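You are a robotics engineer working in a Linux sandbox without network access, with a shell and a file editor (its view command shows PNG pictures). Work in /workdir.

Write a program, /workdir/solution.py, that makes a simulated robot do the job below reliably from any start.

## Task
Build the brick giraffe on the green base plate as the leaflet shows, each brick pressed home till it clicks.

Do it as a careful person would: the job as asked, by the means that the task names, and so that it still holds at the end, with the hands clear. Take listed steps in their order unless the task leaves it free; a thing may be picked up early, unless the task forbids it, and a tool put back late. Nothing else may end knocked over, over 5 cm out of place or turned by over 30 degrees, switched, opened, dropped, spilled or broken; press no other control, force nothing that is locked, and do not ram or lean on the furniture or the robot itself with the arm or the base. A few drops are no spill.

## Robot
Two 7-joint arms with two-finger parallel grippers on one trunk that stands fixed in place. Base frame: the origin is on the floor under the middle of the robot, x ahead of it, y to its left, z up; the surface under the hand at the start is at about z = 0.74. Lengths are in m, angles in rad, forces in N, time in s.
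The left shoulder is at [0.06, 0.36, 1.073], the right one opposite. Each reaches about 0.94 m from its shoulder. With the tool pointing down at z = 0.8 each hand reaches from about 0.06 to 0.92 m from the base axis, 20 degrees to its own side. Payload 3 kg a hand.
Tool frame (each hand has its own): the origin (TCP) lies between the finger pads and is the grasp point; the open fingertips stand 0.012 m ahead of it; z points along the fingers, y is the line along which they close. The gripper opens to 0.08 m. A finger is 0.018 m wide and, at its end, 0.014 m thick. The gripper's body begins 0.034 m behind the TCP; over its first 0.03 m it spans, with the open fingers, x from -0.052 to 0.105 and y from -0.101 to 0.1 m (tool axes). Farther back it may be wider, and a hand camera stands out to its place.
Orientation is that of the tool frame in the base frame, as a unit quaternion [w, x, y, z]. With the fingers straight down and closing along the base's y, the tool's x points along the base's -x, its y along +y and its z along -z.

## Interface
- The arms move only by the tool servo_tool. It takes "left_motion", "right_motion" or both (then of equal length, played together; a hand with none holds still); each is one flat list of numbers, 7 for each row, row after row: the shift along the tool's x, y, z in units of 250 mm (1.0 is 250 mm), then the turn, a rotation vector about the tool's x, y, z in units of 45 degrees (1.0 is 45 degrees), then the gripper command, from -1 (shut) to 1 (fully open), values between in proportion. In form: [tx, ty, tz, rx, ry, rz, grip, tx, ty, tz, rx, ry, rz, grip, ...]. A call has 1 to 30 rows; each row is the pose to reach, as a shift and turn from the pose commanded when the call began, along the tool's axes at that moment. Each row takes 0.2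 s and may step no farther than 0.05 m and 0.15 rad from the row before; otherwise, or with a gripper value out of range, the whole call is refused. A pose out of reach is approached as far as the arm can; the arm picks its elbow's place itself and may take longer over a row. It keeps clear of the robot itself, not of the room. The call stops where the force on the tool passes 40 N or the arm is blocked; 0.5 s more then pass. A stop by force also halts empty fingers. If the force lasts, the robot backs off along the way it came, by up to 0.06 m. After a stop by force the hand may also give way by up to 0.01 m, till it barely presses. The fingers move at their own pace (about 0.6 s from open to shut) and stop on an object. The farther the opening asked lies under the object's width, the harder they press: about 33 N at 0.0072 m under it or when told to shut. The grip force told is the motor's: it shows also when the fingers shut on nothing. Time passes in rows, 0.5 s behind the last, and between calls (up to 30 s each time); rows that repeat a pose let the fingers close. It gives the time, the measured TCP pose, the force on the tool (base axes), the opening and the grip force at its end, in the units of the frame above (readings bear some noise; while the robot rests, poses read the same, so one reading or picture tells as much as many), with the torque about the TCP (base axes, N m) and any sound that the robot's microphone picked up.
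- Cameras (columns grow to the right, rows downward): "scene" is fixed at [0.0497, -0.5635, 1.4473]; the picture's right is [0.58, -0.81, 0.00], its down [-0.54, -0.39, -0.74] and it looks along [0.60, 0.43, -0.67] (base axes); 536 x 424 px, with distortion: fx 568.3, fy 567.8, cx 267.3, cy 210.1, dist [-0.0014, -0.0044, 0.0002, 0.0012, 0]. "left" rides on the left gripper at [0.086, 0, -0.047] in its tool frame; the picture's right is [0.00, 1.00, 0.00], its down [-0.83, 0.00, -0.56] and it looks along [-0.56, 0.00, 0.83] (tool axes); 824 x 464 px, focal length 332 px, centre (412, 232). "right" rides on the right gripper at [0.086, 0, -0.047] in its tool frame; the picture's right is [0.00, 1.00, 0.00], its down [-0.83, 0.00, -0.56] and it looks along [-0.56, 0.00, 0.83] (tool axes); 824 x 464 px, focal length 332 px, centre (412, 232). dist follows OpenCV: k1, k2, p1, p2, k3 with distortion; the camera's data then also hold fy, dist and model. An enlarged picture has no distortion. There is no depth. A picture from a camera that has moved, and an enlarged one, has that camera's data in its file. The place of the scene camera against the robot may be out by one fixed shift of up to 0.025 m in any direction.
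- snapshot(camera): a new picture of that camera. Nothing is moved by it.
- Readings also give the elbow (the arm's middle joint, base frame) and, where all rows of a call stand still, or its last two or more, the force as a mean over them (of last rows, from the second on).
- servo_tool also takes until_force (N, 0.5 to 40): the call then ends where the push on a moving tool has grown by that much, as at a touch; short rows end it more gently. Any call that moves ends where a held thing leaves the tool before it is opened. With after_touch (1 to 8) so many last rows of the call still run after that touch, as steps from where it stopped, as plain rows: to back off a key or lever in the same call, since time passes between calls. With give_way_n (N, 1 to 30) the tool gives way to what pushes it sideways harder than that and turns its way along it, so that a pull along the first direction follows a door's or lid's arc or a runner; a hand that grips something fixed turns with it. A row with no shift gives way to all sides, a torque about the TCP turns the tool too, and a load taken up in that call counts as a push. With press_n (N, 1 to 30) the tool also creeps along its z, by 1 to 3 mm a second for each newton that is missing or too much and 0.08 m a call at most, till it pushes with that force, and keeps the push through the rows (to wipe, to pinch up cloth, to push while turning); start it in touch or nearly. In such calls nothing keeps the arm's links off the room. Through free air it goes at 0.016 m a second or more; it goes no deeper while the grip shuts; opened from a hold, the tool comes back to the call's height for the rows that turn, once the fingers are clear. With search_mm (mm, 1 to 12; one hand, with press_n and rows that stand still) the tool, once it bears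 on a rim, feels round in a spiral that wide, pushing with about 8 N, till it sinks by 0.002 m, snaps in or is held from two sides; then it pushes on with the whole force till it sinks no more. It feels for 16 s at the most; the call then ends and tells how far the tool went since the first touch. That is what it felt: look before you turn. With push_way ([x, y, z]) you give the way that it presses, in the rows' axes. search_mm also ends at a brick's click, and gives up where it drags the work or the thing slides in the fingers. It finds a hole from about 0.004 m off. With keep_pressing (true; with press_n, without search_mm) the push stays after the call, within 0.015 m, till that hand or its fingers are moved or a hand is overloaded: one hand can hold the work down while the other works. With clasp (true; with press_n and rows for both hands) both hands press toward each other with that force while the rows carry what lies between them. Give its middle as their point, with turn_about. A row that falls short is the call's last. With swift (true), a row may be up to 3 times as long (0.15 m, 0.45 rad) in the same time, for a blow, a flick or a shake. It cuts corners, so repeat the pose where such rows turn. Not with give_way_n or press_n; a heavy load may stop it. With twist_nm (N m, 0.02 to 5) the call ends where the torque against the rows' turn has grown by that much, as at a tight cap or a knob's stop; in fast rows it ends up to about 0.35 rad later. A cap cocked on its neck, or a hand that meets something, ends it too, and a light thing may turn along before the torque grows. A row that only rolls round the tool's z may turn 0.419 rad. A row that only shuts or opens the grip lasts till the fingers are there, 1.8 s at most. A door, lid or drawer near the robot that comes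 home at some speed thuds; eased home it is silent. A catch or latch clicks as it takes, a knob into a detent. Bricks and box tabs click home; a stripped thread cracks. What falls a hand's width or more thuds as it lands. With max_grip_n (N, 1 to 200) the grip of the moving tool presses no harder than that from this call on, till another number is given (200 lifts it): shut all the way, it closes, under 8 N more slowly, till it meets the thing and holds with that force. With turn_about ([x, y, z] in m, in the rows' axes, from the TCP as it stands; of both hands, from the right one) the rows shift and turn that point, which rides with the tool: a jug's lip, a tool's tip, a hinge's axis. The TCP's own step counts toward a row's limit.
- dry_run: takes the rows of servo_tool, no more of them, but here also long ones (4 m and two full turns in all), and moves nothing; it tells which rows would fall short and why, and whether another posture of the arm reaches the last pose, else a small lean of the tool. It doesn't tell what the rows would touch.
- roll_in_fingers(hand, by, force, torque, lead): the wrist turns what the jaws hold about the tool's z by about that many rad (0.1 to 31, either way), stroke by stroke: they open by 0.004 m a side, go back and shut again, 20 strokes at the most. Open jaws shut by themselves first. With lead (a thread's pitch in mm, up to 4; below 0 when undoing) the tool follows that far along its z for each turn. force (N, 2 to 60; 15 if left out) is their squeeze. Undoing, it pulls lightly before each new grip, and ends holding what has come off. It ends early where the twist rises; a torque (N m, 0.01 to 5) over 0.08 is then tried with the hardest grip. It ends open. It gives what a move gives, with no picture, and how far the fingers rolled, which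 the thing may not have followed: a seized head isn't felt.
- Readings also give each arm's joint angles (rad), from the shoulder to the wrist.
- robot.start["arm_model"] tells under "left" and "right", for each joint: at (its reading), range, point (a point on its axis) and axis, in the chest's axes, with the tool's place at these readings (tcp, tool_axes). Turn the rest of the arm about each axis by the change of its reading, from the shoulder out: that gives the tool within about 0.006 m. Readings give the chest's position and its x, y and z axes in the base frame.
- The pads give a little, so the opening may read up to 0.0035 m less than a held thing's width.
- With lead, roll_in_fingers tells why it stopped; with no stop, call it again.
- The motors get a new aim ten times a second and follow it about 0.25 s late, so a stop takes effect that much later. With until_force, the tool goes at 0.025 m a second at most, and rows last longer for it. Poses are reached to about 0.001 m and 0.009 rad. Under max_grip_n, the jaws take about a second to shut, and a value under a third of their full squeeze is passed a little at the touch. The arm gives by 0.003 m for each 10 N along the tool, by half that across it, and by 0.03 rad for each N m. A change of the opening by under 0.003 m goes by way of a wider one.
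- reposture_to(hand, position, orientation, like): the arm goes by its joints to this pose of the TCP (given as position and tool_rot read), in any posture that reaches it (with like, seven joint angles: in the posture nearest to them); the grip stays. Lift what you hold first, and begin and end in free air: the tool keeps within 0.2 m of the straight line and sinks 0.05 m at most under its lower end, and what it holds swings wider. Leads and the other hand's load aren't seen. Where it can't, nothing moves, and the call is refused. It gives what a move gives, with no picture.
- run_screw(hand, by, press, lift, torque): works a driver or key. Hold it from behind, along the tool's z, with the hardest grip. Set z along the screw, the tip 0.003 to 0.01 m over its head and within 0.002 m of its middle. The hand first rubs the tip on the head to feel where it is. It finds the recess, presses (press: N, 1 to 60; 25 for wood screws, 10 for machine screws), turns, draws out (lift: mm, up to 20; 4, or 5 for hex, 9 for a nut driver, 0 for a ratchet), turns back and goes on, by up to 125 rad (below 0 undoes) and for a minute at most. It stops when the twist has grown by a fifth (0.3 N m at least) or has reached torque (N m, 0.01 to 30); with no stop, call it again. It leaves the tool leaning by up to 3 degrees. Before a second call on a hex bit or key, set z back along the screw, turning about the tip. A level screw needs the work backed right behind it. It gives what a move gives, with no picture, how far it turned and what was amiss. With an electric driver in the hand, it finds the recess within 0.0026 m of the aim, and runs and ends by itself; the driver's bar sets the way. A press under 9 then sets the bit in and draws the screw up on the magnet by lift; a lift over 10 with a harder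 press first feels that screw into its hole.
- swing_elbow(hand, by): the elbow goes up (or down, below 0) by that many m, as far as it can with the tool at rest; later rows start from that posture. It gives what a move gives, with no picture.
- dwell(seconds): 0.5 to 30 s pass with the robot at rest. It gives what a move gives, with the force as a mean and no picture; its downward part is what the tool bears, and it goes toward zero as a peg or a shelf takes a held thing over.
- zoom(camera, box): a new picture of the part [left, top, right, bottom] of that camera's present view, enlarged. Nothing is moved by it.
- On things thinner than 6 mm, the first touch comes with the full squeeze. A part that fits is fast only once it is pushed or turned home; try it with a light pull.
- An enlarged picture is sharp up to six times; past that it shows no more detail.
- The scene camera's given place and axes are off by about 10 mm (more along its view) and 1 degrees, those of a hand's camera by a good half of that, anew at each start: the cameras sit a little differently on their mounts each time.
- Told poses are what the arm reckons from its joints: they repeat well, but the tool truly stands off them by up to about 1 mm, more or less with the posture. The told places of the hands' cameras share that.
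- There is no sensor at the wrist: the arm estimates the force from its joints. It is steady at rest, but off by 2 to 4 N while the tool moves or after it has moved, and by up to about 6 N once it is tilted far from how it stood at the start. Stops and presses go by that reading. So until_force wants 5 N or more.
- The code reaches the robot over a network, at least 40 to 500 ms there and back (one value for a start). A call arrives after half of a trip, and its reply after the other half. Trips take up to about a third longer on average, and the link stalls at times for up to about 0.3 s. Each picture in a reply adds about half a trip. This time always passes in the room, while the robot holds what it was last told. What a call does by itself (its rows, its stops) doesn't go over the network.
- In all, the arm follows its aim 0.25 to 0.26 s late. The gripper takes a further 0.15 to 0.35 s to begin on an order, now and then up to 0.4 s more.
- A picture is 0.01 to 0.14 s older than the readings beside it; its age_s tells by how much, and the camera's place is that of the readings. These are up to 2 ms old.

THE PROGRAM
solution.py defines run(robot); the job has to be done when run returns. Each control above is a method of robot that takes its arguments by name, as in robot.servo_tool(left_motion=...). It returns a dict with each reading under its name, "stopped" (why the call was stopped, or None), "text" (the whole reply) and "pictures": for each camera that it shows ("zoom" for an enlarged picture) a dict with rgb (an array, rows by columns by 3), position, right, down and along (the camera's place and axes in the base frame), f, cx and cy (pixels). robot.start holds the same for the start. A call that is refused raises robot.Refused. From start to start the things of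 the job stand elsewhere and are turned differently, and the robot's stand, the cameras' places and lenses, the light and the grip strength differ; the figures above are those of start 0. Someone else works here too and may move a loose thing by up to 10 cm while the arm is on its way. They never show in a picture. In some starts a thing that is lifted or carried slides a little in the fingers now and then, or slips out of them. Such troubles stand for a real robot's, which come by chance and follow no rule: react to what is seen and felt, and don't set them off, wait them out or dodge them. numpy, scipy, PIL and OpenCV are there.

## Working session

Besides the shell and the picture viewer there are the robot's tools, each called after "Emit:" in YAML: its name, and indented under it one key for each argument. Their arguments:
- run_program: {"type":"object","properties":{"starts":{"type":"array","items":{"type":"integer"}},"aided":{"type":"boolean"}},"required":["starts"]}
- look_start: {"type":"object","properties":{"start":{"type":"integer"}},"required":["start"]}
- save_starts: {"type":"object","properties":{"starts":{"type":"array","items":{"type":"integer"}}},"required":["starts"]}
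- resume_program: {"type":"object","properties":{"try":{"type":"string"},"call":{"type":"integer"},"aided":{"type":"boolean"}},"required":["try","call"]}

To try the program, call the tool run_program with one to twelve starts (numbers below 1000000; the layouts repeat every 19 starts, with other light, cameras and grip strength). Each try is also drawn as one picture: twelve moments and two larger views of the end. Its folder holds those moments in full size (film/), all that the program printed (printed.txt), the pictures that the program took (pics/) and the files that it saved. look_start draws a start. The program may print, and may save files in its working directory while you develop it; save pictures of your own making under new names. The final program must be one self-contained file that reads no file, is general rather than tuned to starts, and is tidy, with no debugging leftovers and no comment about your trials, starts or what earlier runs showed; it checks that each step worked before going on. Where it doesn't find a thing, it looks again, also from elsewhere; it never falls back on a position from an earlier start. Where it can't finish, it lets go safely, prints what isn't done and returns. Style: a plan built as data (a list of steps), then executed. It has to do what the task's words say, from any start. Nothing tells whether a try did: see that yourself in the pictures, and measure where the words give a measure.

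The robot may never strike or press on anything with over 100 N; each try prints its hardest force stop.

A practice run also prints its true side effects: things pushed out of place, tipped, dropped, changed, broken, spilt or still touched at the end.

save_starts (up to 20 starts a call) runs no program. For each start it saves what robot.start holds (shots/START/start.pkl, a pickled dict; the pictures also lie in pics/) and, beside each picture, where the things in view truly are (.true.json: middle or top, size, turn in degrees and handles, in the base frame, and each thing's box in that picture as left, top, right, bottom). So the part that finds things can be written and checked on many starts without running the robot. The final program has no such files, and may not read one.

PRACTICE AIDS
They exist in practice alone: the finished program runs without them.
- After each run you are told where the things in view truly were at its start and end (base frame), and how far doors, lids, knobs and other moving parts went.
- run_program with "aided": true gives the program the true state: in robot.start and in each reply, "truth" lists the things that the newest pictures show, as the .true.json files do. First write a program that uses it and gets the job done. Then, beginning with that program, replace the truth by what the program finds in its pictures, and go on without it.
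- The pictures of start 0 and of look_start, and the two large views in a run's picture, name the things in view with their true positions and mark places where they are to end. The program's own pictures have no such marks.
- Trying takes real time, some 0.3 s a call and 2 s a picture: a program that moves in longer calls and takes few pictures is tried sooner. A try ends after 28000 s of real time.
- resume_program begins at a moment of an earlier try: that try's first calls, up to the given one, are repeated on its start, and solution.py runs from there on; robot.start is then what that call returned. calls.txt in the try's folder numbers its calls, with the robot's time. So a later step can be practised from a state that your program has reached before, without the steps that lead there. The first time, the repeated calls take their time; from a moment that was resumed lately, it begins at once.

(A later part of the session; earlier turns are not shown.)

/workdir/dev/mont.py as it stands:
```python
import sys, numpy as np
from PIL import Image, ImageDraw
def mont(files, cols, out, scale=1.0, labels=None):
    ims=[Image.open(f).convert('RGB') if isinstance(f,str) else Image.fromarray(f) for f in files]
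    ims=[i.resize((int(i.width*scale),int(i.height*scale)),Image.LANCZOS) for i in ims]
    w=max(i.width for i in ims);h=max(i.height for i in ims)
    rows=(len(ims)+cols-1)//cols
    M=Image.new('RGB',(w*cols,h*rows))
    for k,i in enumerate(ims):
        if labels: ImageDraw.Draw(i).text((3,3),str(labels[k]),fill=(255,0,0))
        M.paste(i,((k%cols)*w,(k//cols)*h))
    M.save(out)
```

Emit:
run_program:
  starts: [7]
  aided: true

```text
start 7: the program ran to its end; ended at 6 s after 14 calls; force stops 0; side effects: none; picture: runs/003_start7/film.png
truly, at the start (base frame, m): green base plate middle [0.607, -0.098, 0.754], turned 91.0 degrees; black two-by-two brick middle [0.635, -0.257, 0.761], turned 171.0 degrees; black two-by-two brick middle [0.707, -0.379, 0.761], turned -78.0 degrees; light green two-by-two brick middle [0.599, -0.459, 0.761], turned -133.0 degrees; yellow two-by-two brick middle [0.699, -0.083, 0.761], turned 119.0 degrees; yellow two-by-two brick middle [0.549, -0.386, 0.761], turned -100.0 degrees; yellow two-by-two brick middle [0.557, 0.364, 0.752], turned 75.0 degrees; yellow two-by-two brick middle [0.54, -0.448, 0.761], turned -110.0 degrees; yellow two-by-six brick middle [0.73, 0.156, 0.761], turned -121.0 degrees; yellow two-by-two sloped brick middle [0.755, -0.042, 0.761], turned -169.0 degrees; brown two-by-two brick middle [0.546, 0.081, 0.761], turned 98.0 degrees; yellow two-by-two brick middle [0.498, 0.374, 0.752], turned -175.0 degrees; yellow two-by-two sloped brick middle [0.545, 0.03, 0.761], turned -179.0 degrees; brown two-by-two brick middle [0.5, -0.167, 0.761], turned -134.0 degrees; yellow two-by-two brick middle [0.698, 0.029, 0.761], turned 84.0 degrees; brown two-by-two brick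 middle [0.641, 0.369, 0.752], turned -137.0 degrees
truly, at the end (base frame, m): green base plate middle [0.607, -0.098, 0.754], turned 91.0 degrees; black two-by-two brick middle [0.635, -0.257, 0.761], turned 171.0 degrees; black two-by-two brick middle [0.707, -0.379, 0.761], turned -78.0 degrees; light green two-by-two brick middle [0.599, -0.459, 0.761], turned -133.0 degrees; yellow two-by-two brick middle [0.699, -0.083, 0.761], turned 119.0 degrees; yellow two-by-two brick middle [0.549, -0.386, 0.761], turned -100.0 degrees; yellow two-by-two brick middle [0.557, 0.364, 0.752], turned 75.0 degrees; yellow two-by-two brick middle [0.54, -0.448, 0.761], turned -110.0 degrees; yellow two-by-six brick middle [0.73, 0.156, 0.761], turned -121.0 degrees; yellow two-by-two sloped brick middle [0.755, -0.042, 0.761], turned -169.0 degrees; brown two-by-two brick middle [0.546, 0.081, 0.761], turned 98.0 degrees; yellow two-by-two brick middle [0.498, 0.374, 0.752], turned -175.0 degrees; yellow two-by-two sloped brick middle [0.545, 0.03, 0.761], turned -179.0 degrees; yellow two-by-two brick middle [0.698, 0.029, 0.761], turned 84.0 degrees; brown two-by-two brick middle [0.641, 0.369, 0.752], turned -137.0 degrees; yellow two-by-two brick middle [0.547, 0.273, 0.761], turned 24.0 degrees
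time: 1.6
left_position: [0.5369, 0.3369, 0.9924]
left_tool_rot: [-0.001, 0.0, 1.0, 0.001]
left_contact_force: [-0.1, -0.7, 0.6]
left_ft_torque: [0.01, 0.11, -0.09]
left_opening: 0.08
left_grip_force: 0.1
left_joint angles: [0.019, -0.103, 0.028, 2.409, 0.003, 0.838, 0.045]
left_elbow: [0.1099, 0.3569, 1.396]
right_position: [0.6995, -0.1306, 1.0001]
right_tool_rot: [0.216, 0.002, 0.976, -0.002]
right_contact_force: [1.0, -1.5, 0.8]
right_ft_torque: [0.03, 0.17, 0.03]
right_opening: 0.08
right_grip_force: 0.2
right_joint angles: [0.328, 0.314, 0.024, 1.974, -0.354, 0.469, 0.641]
right_elbow: [0.226, -0.301, 1.348]
right joints allow a turn about the tool's z of: [2.269, -4.538]
chest position: [0.0, -0.0001, 1.0729]
chest axes: [[1.0, 0.0001, 0.0001], [-0.0001, 1.0, 0.0003], [-0.0001, -0.0003, 1.0]]
dict_keys(['stopped', 'text', 'time', 'left_position', 'left_tool_rot', 'left_contact_force', 'left_ft_torque', 'left_opening', 'left_grip_force', 'left_joint angles', 'left_elbow', 'right_position', 'right_tool_rot', 'right_contact_force', 'right_ft_torque', 'right_opening', 'right_grip_force', 'right_joint angles', 'right_elbow', "right joints allow a turn about the tool's z of", 'chest position', 'chest axes', 'truth', 'pictures']) dict_keys([])
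3.74 times; it has an f, cx and cy of its own
```

```bash
cd /workdir; ls -R runs/003_start7 | head -60; cat runs/003_start7/calls.txt
```

```text
runs/003_start7:
calls.txt
film
film.png
full.png
pics
printed.txt
solution.py
z0.png
z1.png
z10.png
z11.png
z2.png
z3.png
z4.png
z5.png
z6.png
z7.png
z8.png
z9.png

runs/003_start7/film:
00_0s.png
01_0s.png
02_0s.png
03_5s.png
04_5s.png
05_5s.png
06_5s.png
07_5s.png
08_5s.png
09_6s.png
10_6s.png
11_6s.png

runs/003_start7/pics:
000_left.json
000_left.png
000_right.json
000_right.png
000_scene.json
000_scene.png
002_right.json
002_right.png
003_zoom.json
003_zoom.png
004_zoom.json
004_zoom.png
005_zoom.json
005_zoom.png
006_zoom.json
006_zoom.png
007_zoom.json
007_zoom.png
008_zoom.json
008_zoom.png
009_zoom.json
009_zoom.png
010_zoom.json
010_zoom.png
1 1.6 s servo_tool
2 1.7 s snapshot
3 2.0 s zoom
4 2.4 s zoom
5 2.8 s zoom
6 3.1 s zoom
7 3.5 s zoom
8 3.9 s zoom
9 4.2 s zoom
10 4.5 s zoom
11 4.9 s zoom
12 5.2 s zoom
13 5.6 s zoom
14 5.9 s zoom
```

View /workdir/runs/003_start7/full.png

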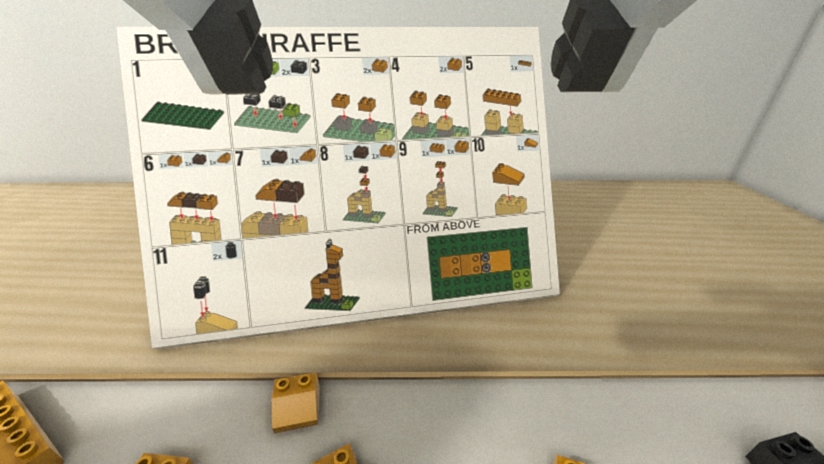

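View /workdir/runs/003_start7/film.png

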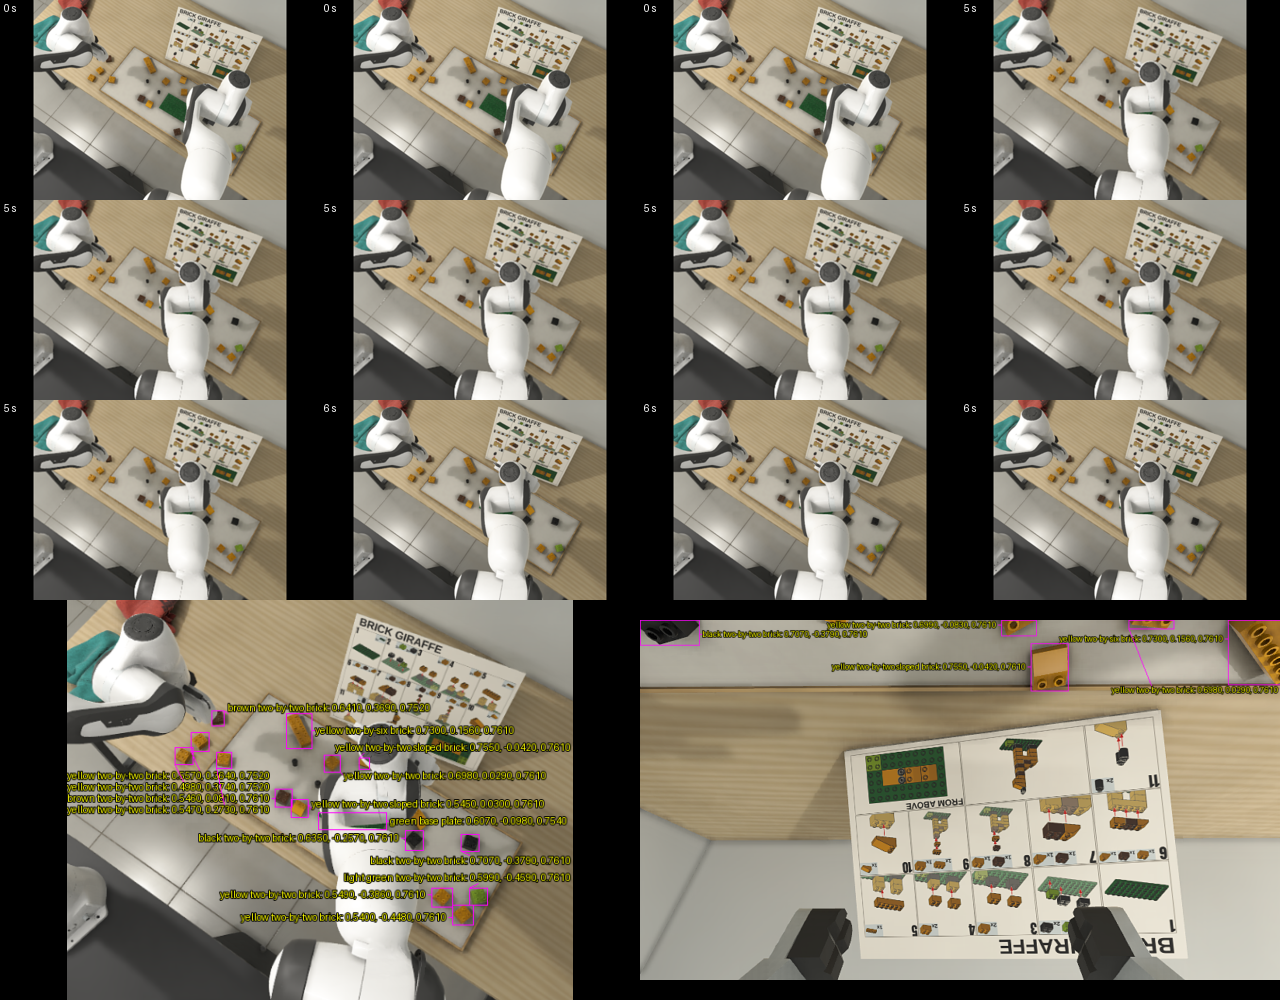

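```bash
cd /workdir; python3 -c "
import sys; sys.path.insert(0,'dev')
from mont import *
d='runs/003_start7/'
mont([d+f'z{k}.png' for k in [11,10,9,8,7,6]],3,'dev/m1.png',0.8)
mont([d+f'z{k}.png' for k in [5,4,3,2,1,0]],3,'dev/m2.png',0.8)
"
```

```text
(no output)
```

View /workdir/dev/m1.png

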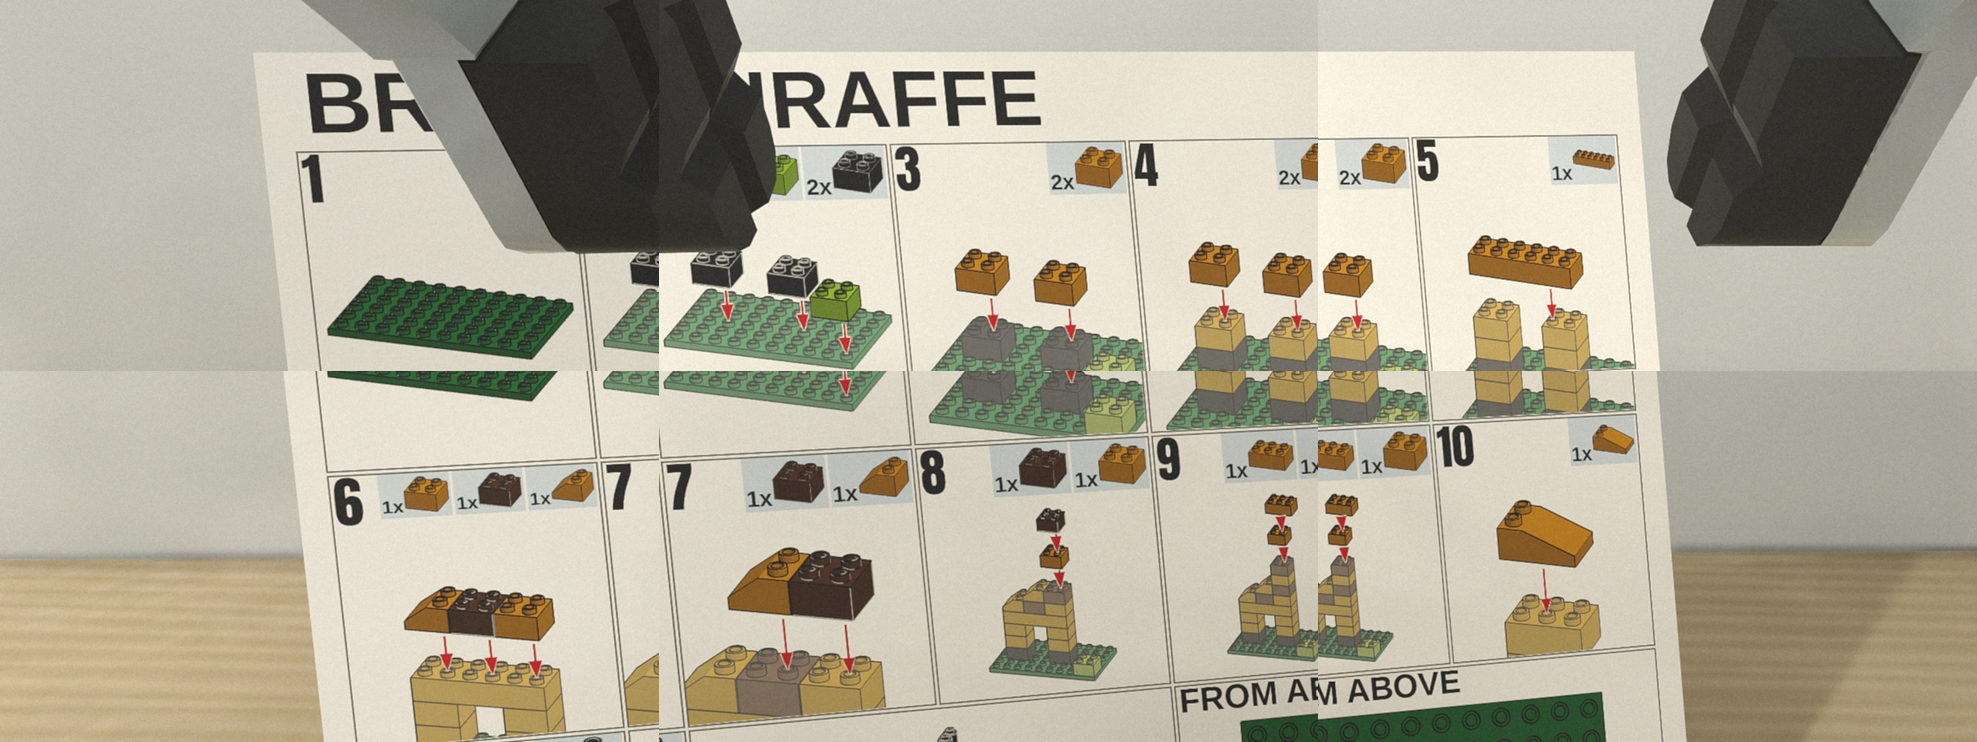

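View /workdir/dev/m2.png

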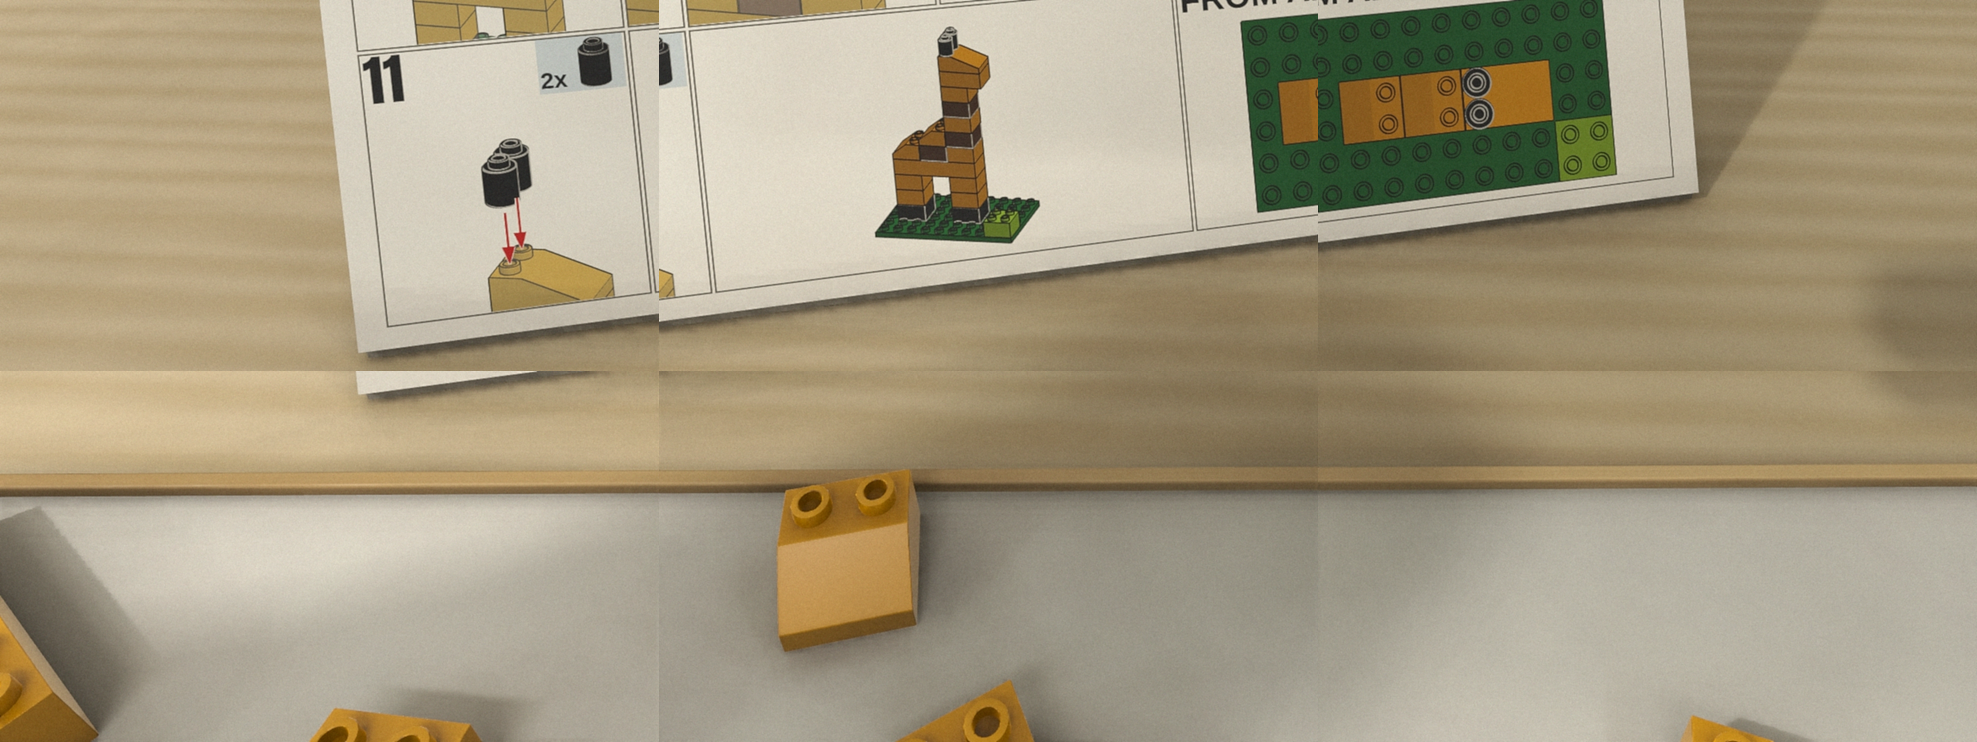

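```bash
cd /workdir; cat > dev/explib.py <<'E'
import numpy as np, pickle, time
from scipy.spatial.transform import Rotation as Rot
def R_of(q): return Rot.from_quat([q[1],q[2],q[3],q[0]]).as_matrix()
DOWN=np.diag([-1.,1,-1])
def Rz(a): return Rot.from_euler('z',a).as_matrix()
def Ry(a): return Rot.from_euler('y',a).as_matrix()
def Rx(a): return Rot.from_euler('x',a).as_matrix()
LOG=[]
class H:
    def __init__(s,robot,hand):
        s.r=robot;s.h=hand;s.st=robot.start;s.grip=1.0
    @property
    def p(s): return np.array(s.st[s.h+'_position'])
    @property
    def R(s): return R_of(s.st[s.h+'_tool_rot'])
    def rows(s,p,R,step=0.04,hold=0):
        d=s.R.T@(np.array(p)-s.p); rv=Rot.from_matrix(s.R.T@R).as_rotvec()
        n=int(max(np.linalg.norm(d)/step,np.linalg.norm(rv)/0.13))+1
        rows=[]
        for k in list(range(1,n+1))+[n]*hold:
            rows+=list(d*k/n/0.25)+list(rv*k/n/(np.pi/4))+[s.grip]
        return [float(x) for x in rows]
    def move(s,p,R=None,step=0.04,hold=0,**kw):
        R=s.R if R is None else R
        s.st=s.r.servo_tool(**{s.h+'_motion':s.rows(p,R,step,hold)},**kw)
        s.brief('move',np.array(p)); return s.st
    def still(s,n=1,**kw):
        s.st=s.r.servo_tool(**{s.h+'_motion':[0,0,0,0,0,0,s.grip]*n},**kw)
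        s.brief('still'); return s.st
    def open(s,w,**kw):
        s.grip=float(w/0.04-1); return s.still(1,**kw)
    def brief(s,tag,tgt=None):
        st=s.st;h=s.h
        extra=[l for l in st['text'].split('\n') if not l.startswith(('left_','right_','chest','time',h+' joints'))]
        print(tag,'t',st['time'],st[h+'_position'],'err',None if tgt is None else np.round((s.p-tgt)*1e3,1),'F',st[h+'_contact_force'],'T',st[h+'_ft_torque'],'op',st[h+'_opening'],st[h+'_grip_force'],'stop',st['stopped'],extra)
    def pic(s,tag,box=None):
        r=s.r.snapshot(camera=s.h) if box is None else s.r.zoom(camera=s.h,box=box)
        p=list(r['pictures'].values())[0]
        LOG.append(dict(tag=tag,hand=s.h,pic=p,st={k:v for k,v in s.st.items() if k not in('pictures',)},truth=r.get('truth')))
        return r
def save(): pickle.dump(LOG,open('log.pkl','wb'))
E
cat dev/explib.py > solution.py; cat >> solution.py <<'E'
def run(robot):
  try:
    T=robot.start['truth']
    pl=[t for t in T if 'plate' in t['name']][0]
    c=np.array(pl['centre'])
    a=H(robot,'right')
    cam=np.array([0.086,0,-0.047]);ax=np.array([-0.56,0,0.83])
    for yaw,tilt,dist in [(0,0,0.2),(0,30,0.2),(70,30,0.2),(70,0,0.2),(-70,0,0.2),(-70,30,0.2),(0,15,0.15)]:
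        R=Rz(np.radians(yaw))@Ry(np.radians(tilt))@DOWN
        p=c-R@(cam+ax*dist)
        a.move(p,R,hold=1)
        print(a.st['right_joint angles'],a.st['right_elbow'])
        a.pic(f'cal')
    a.pic('calzoom',[312,176,512,288])
    b=[t for t in T if 'black' in t['name']][0]
    yaw=(b['yaw']+45)%90-45
    R=Rz(np.radians(yaw))@DOWN
    p=np.array(b['centre']);p[2]=b['foot_top_z'][0]+0.018
    a.move(p+[0,0,0.08],R)
    a.pic('above')
    a.open(0.046)
    a.move(p+[0,0,0.035],R)
    a.pic('above2')
    a.move(p,R,step=0.015)
    a.pic('around')
    a.open(0)
    a.pic('gripped')
    a.move(p+[0,0,0.05],R)
    a.pic('lifted'); a.pic('liftedz',[262,295,562,464])
    py=np.radians(pl['yaw'])
    u=np.array([np.cos(py),np.sin(py),0])
    q=c+u*(-3*0.016); q[2]=0.749+0.0064+0.018
    R=Rz(py)@DOWN
    a.move(q+[0,0,0.05],R)
    a.pic('over')
    a.move(q+[0,0,0.012],R,hold=1)
    a.move(q+[0,0,0.012],R,hold=1)
    a.pic('hover'); a.pic('hoverz',[212,239,612,464])
    a.move(q+[0,0,-0.002],R,step=0.002,until_force=6)
    a.pic('touch')
    a.still(3,press_n=25,search_mm=4)
    print(a.st['text'])
    a.pic('pressed')
    a.open(0.046)
    a.move(q+[0,0,0.05],R)
    r=a.pic('after')
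    print([t for t in r['truth'] if 'black' in t['name'] or 'plate' in t['name']])
    print(robot.dry_run(right_motion=[0,2.5,0,0,0,0,1, 0,0,0,0,0,3.5,1])['text'])
  finally: save()
E
```

```text
(no output)
```

Emit:
run_program:
  starts: [7]
  aided: true

```text
start 7: the program ran to its end; ended at 54 s after 41 calls; force stops 0; side effects: none; picture: runs/004_start7/film.png
truly, at the start (base frame, m): green base plate middle [0.607, -0.098, 0.754], turned 91.0 degrees; black two-by-two brick middle [0.635, -0.257, 0.761], turned 171.0 degrees; black two-by-two brick middle [0.707, -0.379, 0.761], turned -78.0 degrees; light green two-by-two brick middle [0.599, -0.459, 0.761], turned -133.0 degrees; yellow two-by-two brick middle [0.699, -0.083, 0.761], turned 119.0 degrees; yellow two-by-two brick middle [0.549, -0.386, 0.761], turned -100.0 degrees; yellow two-by-two brick middle [0.557, 0.364, 0.752], turned 75.0 degrees; yellow two-by-two brick middle [0.54, -0.448, 0.761], turned -110.0 degrees; yellow two-by-six brick middle [0.73, 0.156, 0.761], turned -121.0 degrees; yellow two-by-two sloped brick middle [0.755, -0.042, 0.761], turned -169.0 degrees; brown two-by-two brick middle [0.546, 0.081, 0.761], turned 98.0 degrees; yellow two-by-two brick middle [0.498, 0.374, 0.752], turned -175.0 degrees; yellow two-by-two sloped brick middle [0.545, 0.03, 0.761], turned -179.0 degrees; brown two-by-two brick middle [0.5, -0.167, 0.761], turned -134.0 degrees; yellow two-by-two brick middle [0.698, 0.029, 0.761], turned 84.0 degrees; brown two-by-two brick middle [0.641, 0.369, 0.752], turned -137.0 degrees
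truly, at the end (base frame, m): green base plate middle [0.606, -0.096, 0.754], turned 93.0 degrees; black two-by-two brick middle [0.563, -0.224, 0.761], turned 167.0 degrees; black two-by-two brick middle [0.707, -0.379, 0.761], turned -78.0 degrees; light green two-by-two brick middle [0.599, -0.459, 0.761], turned -133.0 degrees; yellow two-by-two brick middle [0.699, -0.083, 0.761], turned 119.0 degrees; yellow two-by-two brick middle [0.557, 0.364, 0.752], turned 75.0 degrees; yellow two-by-two brick middle [0.54, -0.448, 0.761], turned -110.0 degrees; yellow two-by-six brick middle [0.73, 0.156, 0.761], turned -121.0 degrees; yellow two-by-two sloped brick middle [0.755, -0.042, 0.761], turned -168.0 degrees; brown two-by-two brick middle [0.546, 0.081, 0.761], turned 98.0 degrees; yellow two-by-two brick middle [0.498, 0.374, 0.752], turned -175.0 degrees; yellow two-by-two sloped brick middle [0.545, 0.03, 0.761], turned -178.0 degrees; brown two-by-two brick middle [0.5, -0.167, 0.761], turned -134.0 degrees; yellow two-by-two brick middle [0.698, 0.029, 0.761], turned 84.0 degrees; brown two-by-two brick middle [0.641, 0.369, 0.752], turned -137.0 degrees; yellow two-by-two brick middle [0.547, 0.273, 0.761], turned 24.0 degrees
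p None []
move t 29.9 [0.6072, -0.146, 0.8227] err [-0.6 -0.  -0.7] F [0.1, 0.0, 0.1] T [0.07, 0.14, -0.1] op 0.0 16.0 stop None []
move t 31.0 [0.6082, -0.1461, 0.7857] err [ 0.4 -0.1  0.3] F [-0.9, 0.6, -0.2] T [0.01, 0.05, -0.08] op 0.0 15.7 stop None []
move t 32.0 [0.6081, -0.1459, 0.7856] err [0.3 0.1 0.2] F [-1.4, 0.1, 0.1] T [0.04, -0.05, -0.07] op 0.0 15.4 stop None []
move t 34.4 [0.6078, -0.1458, 0.7719] err [-0.   0.2  0.5] F [-0.2, -0.6, 1.3] T [0.09, 0.33, -0.04] op 0.0 15.5 stop None []
still t 51.5 [0.6079, -0.144, 0.7718] err None F [-2.5, 3.6, 8.7] T [0.04, 0.19, 0.08] op 0.0 15.7 stop None ['the right tool went since the first touch: [0.0001, 0.0017, 0.0]']
time: 51.5
left_position: [0.5368, 0.3371, 0.9924]
left_tool_rot: [-0.001, 0.0, 1.0, 0.0]
left_contact_force: [-0.5, -0.5, -0.7]
left_mean force: [-1.44, -0.41, 0.35]
left_ft_torque: [0.05, 0.09, -0.06]
left_opening: 0.08
left_grip_force: 0.1
left_joint angles: [0.019, -0.101, 0.028, 2.409, 0.003, 0.838, 0.045]
left_elbow: [0.1099, 0.3569, 1.396]
right_position: [0.6079, -0.144, 0.7718]
right_tool_rot: [0.0, 0.709, -0.705, 0.0]
right_contact_force: [-2.5, 3.6, 8.7]
right_mean force: [0.11, 0.4, 8.16]
right_ft_torque: [0.04, 0.19, 0.08]
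right_opening: 0.0
right_grip_force: 15.7
right_joint angles: [-0.012, 0.67, 0.367, 2.023, -0.459, 0.529, -0.894]
right_elbow: [0.3169, -0.3342, 1.2731]
right joints allow a turn about the tool's z of: [3.84, -3.142]
the right tool went since the first touch: [0.0001, 0.0017, 0.0]
chest position: [-0.0002, 0.0002, 1.0729]
chest axes: [[1.0, 0.0, 0.0003], [0.0, 1.0, -0.0001], [-0.0003, 0.0001, 1.0]]
still t 53.2 [0.6079, -0.1442, 0.7718] err None F [1.8, 0.9, 0.7] T [-0.09, 0.33, 0.1] op 0.0458 0.1 stop None []
move t 54.1 [0.6075, -0.1482, 0.8196] err [-0.3 -2.2 -3.8] F [1.8, 1.3, -1.9] T [-0.27, 0.48, -0.08] op 0.0458 0.0 stop None []
[{'name': 'green base plate', 'centre': [0.606, -0.096, 0.754], 'size': [0.16, 0.096, 0.011], 'yaw': 93.0, 'tilt': 0, 'foot_top_z': [0.749, 0.76]}, {'name': 'black two-by-two brick', 'centre': [0.563, -0.224, 0.761], 'size': [0.032, 0.032, 0.023], 'yaw': 167.0, 'tilt': 0, 'foot_top_z': [0.749, 0.772]}, {'name': 'black two-by-two brick', 'centre': [0.707, -0.379, 0.761], 'size': [0.032, 0.032, 0.023], 'yaw': -78.0, 'tilt': 0, 'foot_top_z': [0.749, 0.772]}]
right hand would fall short: row 1, 2 (row 1: joint 4 at its end (1 is at the shoulder); short by 0.226 m and 0.0 rad; another posture of the arm reaches the last pose)
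```

```bash
cd /workdir; head -32 runs/004_start7/printed.txt; python3 -c "
import sys,pickle; sys.path.insert(0,'dev')
from mont import *
from explib import *
L=pickle.load(open('runs/004_start7/log.pkl','rb'))
mont([l['pic']['rgb'] for l in L[:12]],3,'dev/m1.png',0.7,[l['tag'] for l in L[:12]])
for l in L:
    R=R_of(l['st']['right_tool_rot']);p=np.array(l['st']['right_position']);c=l['pic']
    C=np.stack([c['right'],c['down'],c['along']],1)
    print(l['tag'],np.round(R.T@(c['position']-p)*1e3,2),np.round((R.T@C).T.ravel(),4),c['f'],c['cx'],c['cy'],[t['centre'] for t in l['truth'] if 'black' in t['name']])
"
```

```text
move t 2.1 [0.581, -0.0978, 0.8731] err [0.  0.2 0.1] F [0.4, 1.0, -0.2] T [-0.13, 0.15, 0.18] op 0.08 0.1 stop None []
[0.328, 0.391, 0.14, 2.098, -0.087, 0.656, 0.525] [0.2418, -0.286, 1.3338]
move t 4.2 [0.6437, -0.0983, 0.8701] err [-0.3 -0.3  0. ] F [0.1, 0.6, -0.5] T [0.24, 0.34, -0.04] op 0.08 0.1 stop None []
[0.239, 0.838, 0.18, 1.304, 0.063, 1.496, 0.37] [0.337, -0.2769, 1.224]
move t 7.0 [0.6197, -0.0635, 0.8693] err [ 0.1 -0.3 -0.8] F [1.2, 0.5, 0.7] T [0.1, 0.55, -0.22] op 0.08 0.1 stop None []
[0.396, 0.771, 0.244, 1.442, -0.473, 1.424, -0.428] [0.3082, -0.2351, 1.2439]
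move t 8.9 [0.5981, -0.1218, 0.8735] err [-0.   0.6  0.5] F [0.0, 2.1, -0.4] T [-0.29, 0.19, -0.03] op 0.08 0.1 stop None []
[0.044, 0.429, 0.377, 2.073, -0.236, 0.681, -0.641] [0.2601, -0.321, 1.3281]
move t 13.6 [0.5981, -0.0741, 0.872] err [-0.  -0.5 -1. ] F [0.7, -0.8, -0.2] T [0.37, 0.12, 0.11] op 0.08 0.0 stop None []
[0.529, 0.452, -0.042, 1.995, 0.031, 0.695, 1.686] [0.2453, -0.2559, 1.3208]
move t 15.5 [0.6198, -0.1332, 0.8709] err [ 0.2 -0.4  0.8] F [0.7, 2.1, -0.5] T [-0.07, 0.12, 0.14] op 0.08 0.0 stop None []
[0.094, 0.49, 0.195, 1.965, 0.599, 0.831, 1.047] [0.2781, -0.3231, 1.314]
move t 18.3 [0.6284, -0.0974, 0.8279] err [-0.6  0.6 -0.4] F [-0.5, 0.8, 0.1] T [-0.06, 0.31, 0.12] op 0.08 0.0 stop None []
[0.248, 0.691, 0.187, 1.686, -0.024, 1.018, 0.424] [0.3121, -0.2808, 1.2649]
move t 20.1 [0.6347, -0.2567, 0.8464] err [-0.3  0.3 -0.6] F [1.5, 1.6, 0.0] T [-0.18, 0.37, 0.06] op 0.08 0.2 stop None []
still t 21.4 [0.6351, -0.2567, 0.8467] err None F [0.4, 0.6, -1.8] T [0.04, 0.22, -0.05] op 0.046 0.0 stop None []
move t 22.5 [0.6356, -0.2574, 0.8017] err [ 0.6 -0.4 -0.3] F [1.5, 0.5, -0.2] T [-0.14, 0.45, 0.1] op 0.046 0.0 stop None []
move t 23.8 [0.6346, -0.2574, 0.7667] err [-0.4 -0.4 -0.3] F [1.1, 0.7, 0.5] T [-0.06, 0.21, 0.0] op 0.046 0.0 stop None []
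still t 25.2 [0.6346, -0.2574, 0.7669] err None F [0.8, 1.5, 1.2] T [-0.12, 0.18, 0.01] op 0.0 15.4 stop None []
move t 26.3 [0.6349, -0.2564, 0.8177] err [-0.1  0.6  0.7] F [0.2, -0.2, -1.5] T [0.13, 0.37, -0.05] op 0.0 15.9 stop None []
move t 29.9 [0.6072, -0.146, 0.8227] err [-0.6 -0.  -0.7] F [0.1, 0.0, 0.1] T [0.07, 0.14, -0.1] op 0.0 16.0 stop None []
move t 31.0 [0.6082, -0.1461, 0.7857] err [ 0.4 -0.1  0.3] F [-0.9, 0.6, -0.2] T [0.01, 0.05, -0.08] op 0.0 15.7 stop None []
move t 32.0 [0.6081, -0.1459, 0.7856] err [0.3 0.1 0.2] F [-1.4, 0.1, 0.1] T [0.04, -0.05, -0.07] op 0.0 15.4 stop None []
move t 34.4 [0.6078, -0.1458, 0.7719] err [-0.   0.2  0.5] F [-0.2, -0.6, 1.3] T [0.09, 0.33, -0.04] op 0.0 15.5 stop None []
still t 51.5 [0.6079, -0.144, 0.7718] err None F [-2.5, 3.6, 8.7] T [0.04, 0.19, 0.08] op 0.0 15.7 stop None ['the right tool went since the first touch: [0.0001, 0.0017, 0.0]']
time: 51.5
left_position: [0.5368, 0.3371, 0.9924]
left_tool_rot: [-0.001, 0.0, 1.0, 0.0]
left_contact_force: [-0.5, -0.5, -0.7]
left_mean force: [-1.44, -0.41, 0.35]
left_ft_torque: [0.05, 0.09, -0.06]
left_opening: 0.08
cal [ 86.6  -0.1 -47.5] [ 1.300e-03  1.000e+00 -3.000e-04 -8.258e-01  9.000e-04 -5.640e-01
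 -5.640e-01  1.000e-03  8.258e-01] 332.3 412.0 232.0 [[0.635, -0.257, 0.761], [0.707, -0.379, 0.761]]
cal [ 86.84  -0.12 -46.84] [ 9.000e-04  1.000e+00 -1.200e-03 -8.252e-01 -0.000e+00 -5.650e-01
 -5.650e-01  1.700e-03  8.252e-01] 332.3 412.0 232.0 [[0.635, -0.257, 0.761], [0.707, -0.379, 0.761]]
cal [ 85.91   0.46 -47.42] [ 0.0000e+00  1.0001e+00  3.0000e-04 -8.2620e-01  3.0000e-04 -5.6340e-01
 -5.6350e-01 -3.0000e-04  8.2610e-01] 332.3 412.0 232.0 [[0.635, -0.257, 0.761], [0.707, -0.379, 0.761]]
cal [ 85.73   0.73 -47.73] [ 0.0016  1.      0.0025 -0.8273  0.0027 -0.5618 -0.5618 -0.0011  0.8273] 332.3 412.0 232.0 [[0.635, -0.257, 0.761], [0.707, -0.379, 0.761]]
cal [ 85.9   -0.76 -47.76] [ 6.000e-04  1.000e+00 -2.600e-03 -8.266e-01 -1.000e-03 -5.628e-01
 -5.628e-01  2.600e-03  8.266e-01] 332.3 412.0 232.0 [[0.635, -0.257, 0.761], [0.707, -0.379, 0.761]]
cal [ 86.53  -0.87 -47.22] [ 2.3000e-03  1.0001e+00 -2.2000e-03 -8.2640e-01  6.0000e-04 -5.6310e-01
 -5.6310e-01  3.1000e-03  8.2650e-01] 332.3 412.0 232.0 [[0.635, -0.257, 0.761], [0.707, -0.379, 0.761]]
cal [ 86.72   0.19 -47.5 ] [-8.000e-04  1.000e+00 -8.000e-04 -8.264e-01 -1.100e-03 -5.632e-01
 -5.632e-01  2.000e-04  8.264e-01] 332.3 412.0 232.0 [[0.635, -0.257, 0.761], [0.707, -0.379, 0.761]]
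calzoom [ 86.63   0.29 -47.53] [-1.200e-03  1.000e+00 -1.100e-03 -8.263e-01 -1.600e-03 -5.633e-01
 -5.633e-01  2.000e-04  8.263e-01] 1369.2 412.0 232.0 [[0.635, -0.257, 0.761], [0.707, -0.379, 0.761]]
above [ 86.09  -0.15 -48.01] [ 1.0000e-04  1.0001e+00  3.0000e-04 -8.2620e-01  3.0000e-04 -5.6350e-01
 -5.6340e-01 -1.0000e-04  8.2610e-01] 332.3 412.0 232.0 [[0.635, -0.257, 0.761], [0.707, -0.379, 0.761]]
above2 [ 86.69  -0.37 -47.37] [ 2.000e-03  9.999e-01 -1.700e-03 -8.254e-01  8.000e-04 -5.645e-01
 -5.646e-01  2.600e-03  8.254e-01] 332.3 412.0 232.0 [[0.564, -0.224, 0.761], [0.707, -0.379, 0.761]]
around [ 86.4   -0.25 -47.77] [ 1.700e-03  1.000e+00  3.000e-04 -8.253e-01  1.500e-03 -5.647e-01
 -5.646e-01  6.000e-04  8.253e-01] 332.3 412.0 232.0 [[0.563, -0.224, 0.761], [0.707, -0.379, 0.761]]
gripped [ 86.29  -0.34 -47.75] [ 1.500e-03  1.000e+00  3.000e-04 -8.263e-01  1.500e-03 -5.631e-01
 -5.632e-01  5.000e-04  8.264e-01] 332.3 412.0 232.0 [[0.563, -0.224, 0.761], [0.707, -0.379, 0.761]]
lifted [ 86.61  -0.35 -47.41] [ 8.000e-04  1.000e+00 -1.300e-03 -8.260e-01 -2.000e-04 -5.637e-01
 -5.636e-01  1.500e-03  8.261e-01] 332.3 412.0 232.0 [[0.563, -0.224, 0.761], [0.707, -0.379, 0.761]]
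liftedz [ 86.52  -0.33 -47.41] [ 9.000e-04  1.000e+00 -1.300e-03 -8.260e-01 -1.000e-04 -5.637e-01
 -5.637e-01  1.600e-03  8.261e-01] 912.5 412.0 -173.0 [[0.563, -0.224, 0.761], [0.707, -0.379, 0.761]]
over [ 85.71   0.85 -47.44] [-4.000e-04  1.000e+00  2.200e-03 -8.263e-01  9.000e-04 -5.632e-01
 -5.632e-01 -1.900e-03  8.264e-01] 332.3 412.0 232.0 [[0.563, -0.224, 0.761], [0.707, -0.379, 0.761]]
hover [ 85.56   0.7  -47.84] [ 8.000e-04  1.000e+00  2.200e-03 -8.275e-01  2.000e-03 -5.613e-01
 -5.614e-01 -1.500e-03  8.277e-01] 332.3 412.0 232.0 [[0.563, -0.224, 0.761], [0.707, -0.379, 0.761]]
hoverz [ 85.56   0.7  -47.84] [ 8.000e-04  1.000e+00  2.200e-03 -8.275e-01  2.000e-03 -5.613e-01
 -5.614e-01 -1.500e-03  8.276e-01] 684.6 412.0 -13.9 [[0.563, -0.224, 0.761], [0.707, -0.379, 0.761]]
touch [ 85.73   0.89 -47.66] [-9.000e-04  1.000e+00  6.000e-04 -8.268e-01 -6.000e-04 -5.625e-01
 -5.625e-01 -1.100e-03  8.267e-01] 332.3 412.0 232.0 [[0.563, -0.224, 0.761], [0.707, -0.379, 0.761]]
pressed [ 85.7    0.68 -47.6 ] [-1.000e-04  1.000e+00  2.100e-03 -8.270e-01  1.100e-03 -5.622e-01
 -5.622e-01 -1.700e-03  8.270e-01] 332.3 412.0 232.0 [[0.563, -0.224, 0.761], [0.707, -0.379, 0.761]]
after [ 85.82   0.66 -47.54] [ 0.0016  1.0001  0.0028 -0.8271  0.003  -0.5622 -0.5622 -0.0014  0.827 ] 332.3 412.0 232.0 [[0.563, -0.224, 0.761], [0.707, -0.379, 0.761]]
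```

View /workdir/dev/m1.png

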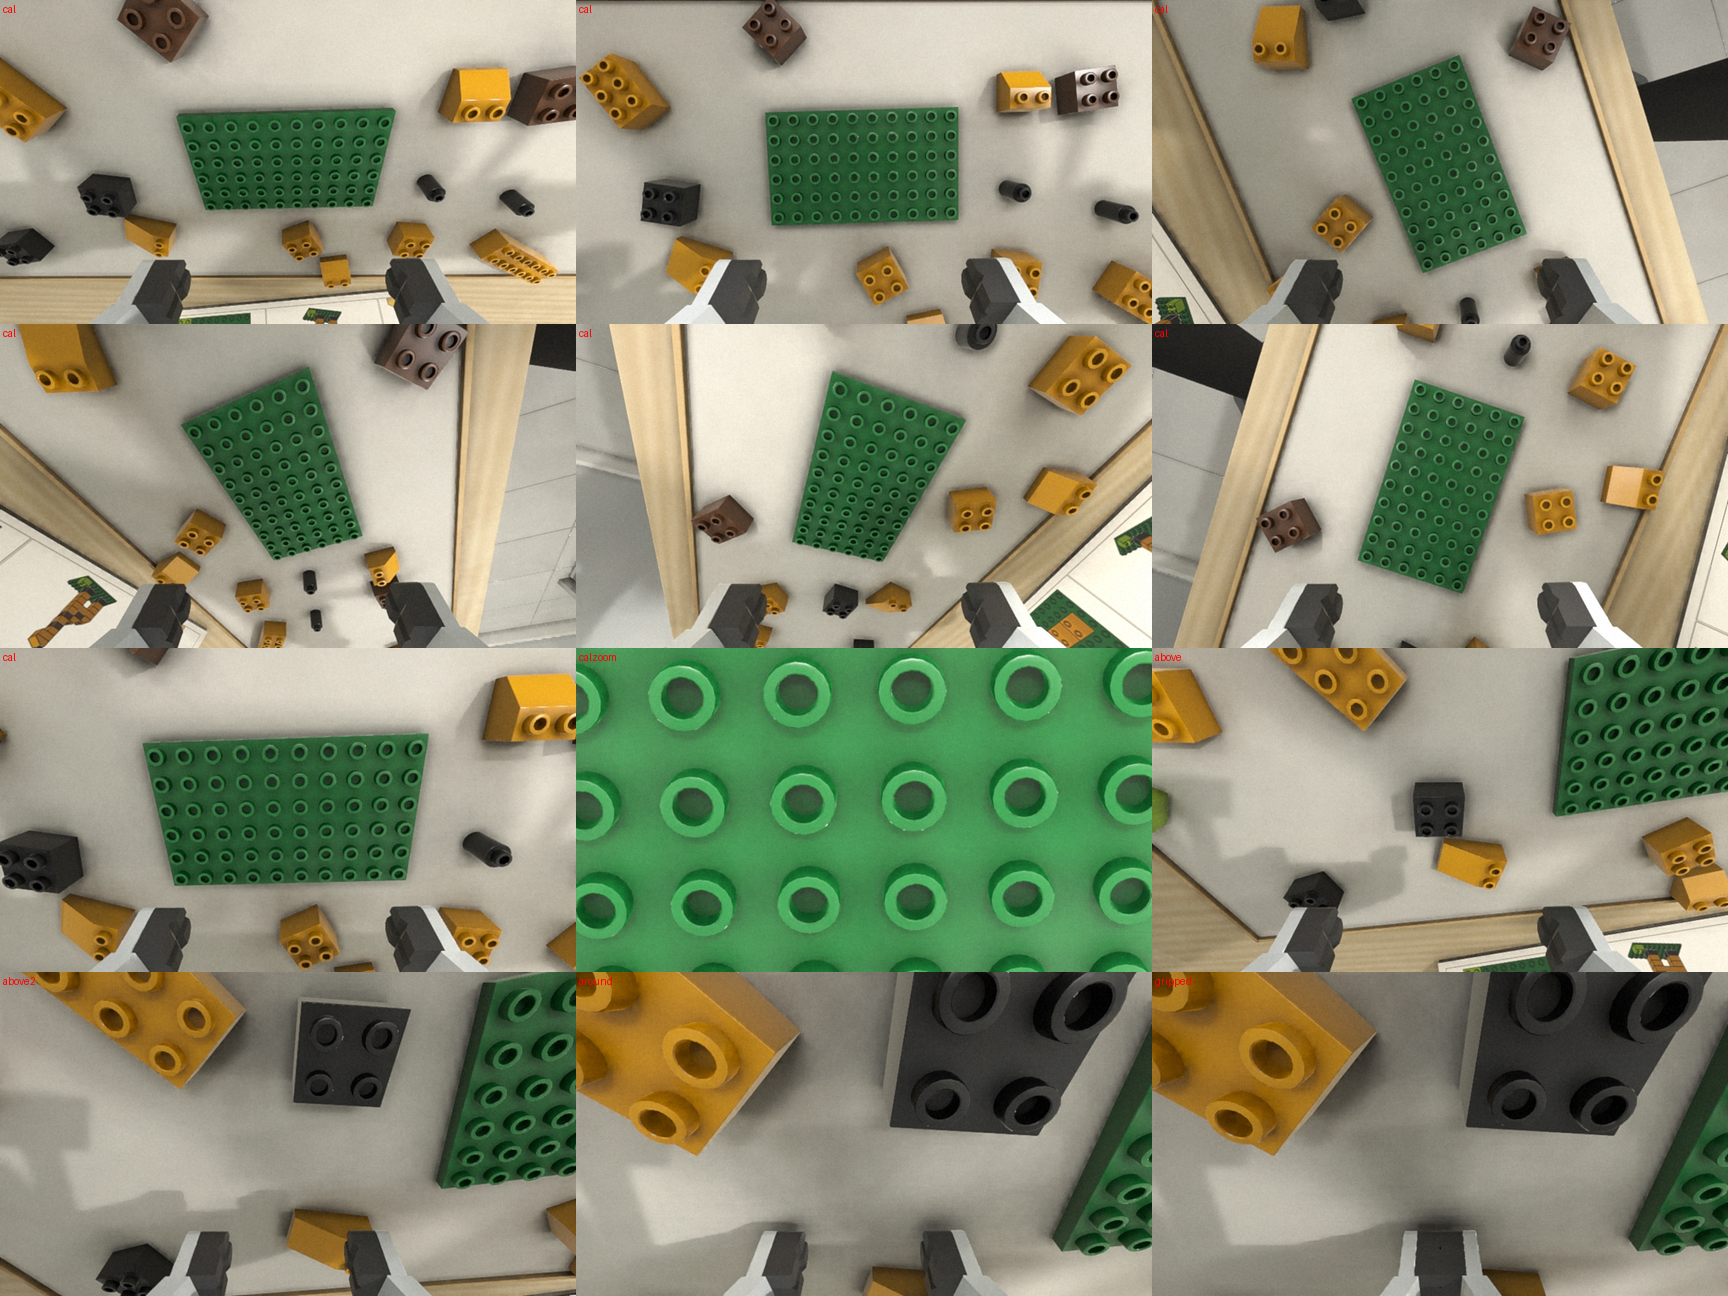

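```bash
cd /workdir; python3 -c "
import sys,pickle; sys.path.insert(0,'dev')
from mont import *
L=pickle.load(open('runs/004_start7/log.pkl','rb'))
L=[l for l in L if l['tag'] in ('liftedz','hoverz')]
mont([l['pic']['rgb'] for l in L],2,'dev/m1.png',1.0,[l['tag'] for l in L])
"
cat dev/explib.py > solution.py; cat >> solution.py <<'E'
def zoom_at(a,tag,P,size):
    c=a.last
    d=np.array(P)-c['position']; z=d@c['along']
    u=c['cx']+c['f']*(d@c['right'])/z; v=c['cy']+c['f']*(d@c['down'])/z
    h=c['f']*size/z/2; w=h*824/464
    box=[int(max(0,u-w)),int(max(0,v-h)),int(min(824,u+w)),int(min(464,v+h))]
    a.pic(tag,box)
def run(robot):
  try:
    T=robot.start['truth']
    pl=[t for t in T if 'plate' in t['name']][0]
    c=np.array(pl['centre'])
    cam=np.array([0.086,0,-0.047]);ax=np.array([-0.56,0,0.83])
    a=H(robot,'right')
    for yaw,tilt,dist in [(0,0,0.17),(0,30,0.17),(80,30,0.17),(80,0,0.17),(-80,0,0.17),(-80,30,0.17),(160,10,0.17),(0,15,0.15)]:
        R=Rz(np.radians(yaw))@Ry(np.radians(tilt))@DOWN
        p=c-R@(cam+ax*dist)
        a.move(p,R,hold=1)
        a.pic(f'cal')
    # geometry views
    for P,name in [([0.755,-0.042,0.761],'slope'),([0.70,-0.22,0.761],'head'),([0.61,0.03,0.761],'horn')]:
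        for yaw,tilt in [(0,0),(90,-10),(-90,-10)]:
            R=Rz(np.radians(yaw))@Ry(np.radians(tilt))@DOWN
            p=np.array(P)-R@(cam+ax*0.19)
            a.move(p,R,hold=1)
            a.last=list(a.pic(name+'_full')['pictures'].values())[0]
            zoom_at(a,name,P,0.09)
    for y in (-0.3,-0.05):
        a.move([0.62,y,1.08],Ry(np.radians(15))@DOWN,hold=1); a.pic('survey')
    a.move([0.5,-0.3,1.0],DOWN)
    b=H(robot,'left')
    for yaw,tilt,dist in [(0,0,0.17),(0,30,0.17),(80,30,0.17),(80,0,0.17),(-80,0,0.17),(-80,30,0.17),(0,15,0.15)]:
        R=Rz(np.radians(yaw))@Ry(np.radians(tilt))@DOWN
        p=c-R@(cam+ax*dist)
        b.move(p,R,hold=1); print(b.st['left_joint angles'],b.st['left_elbow'])
        b.pic(f'cal')
  finally: save()
E
```

```text
(no output)
```

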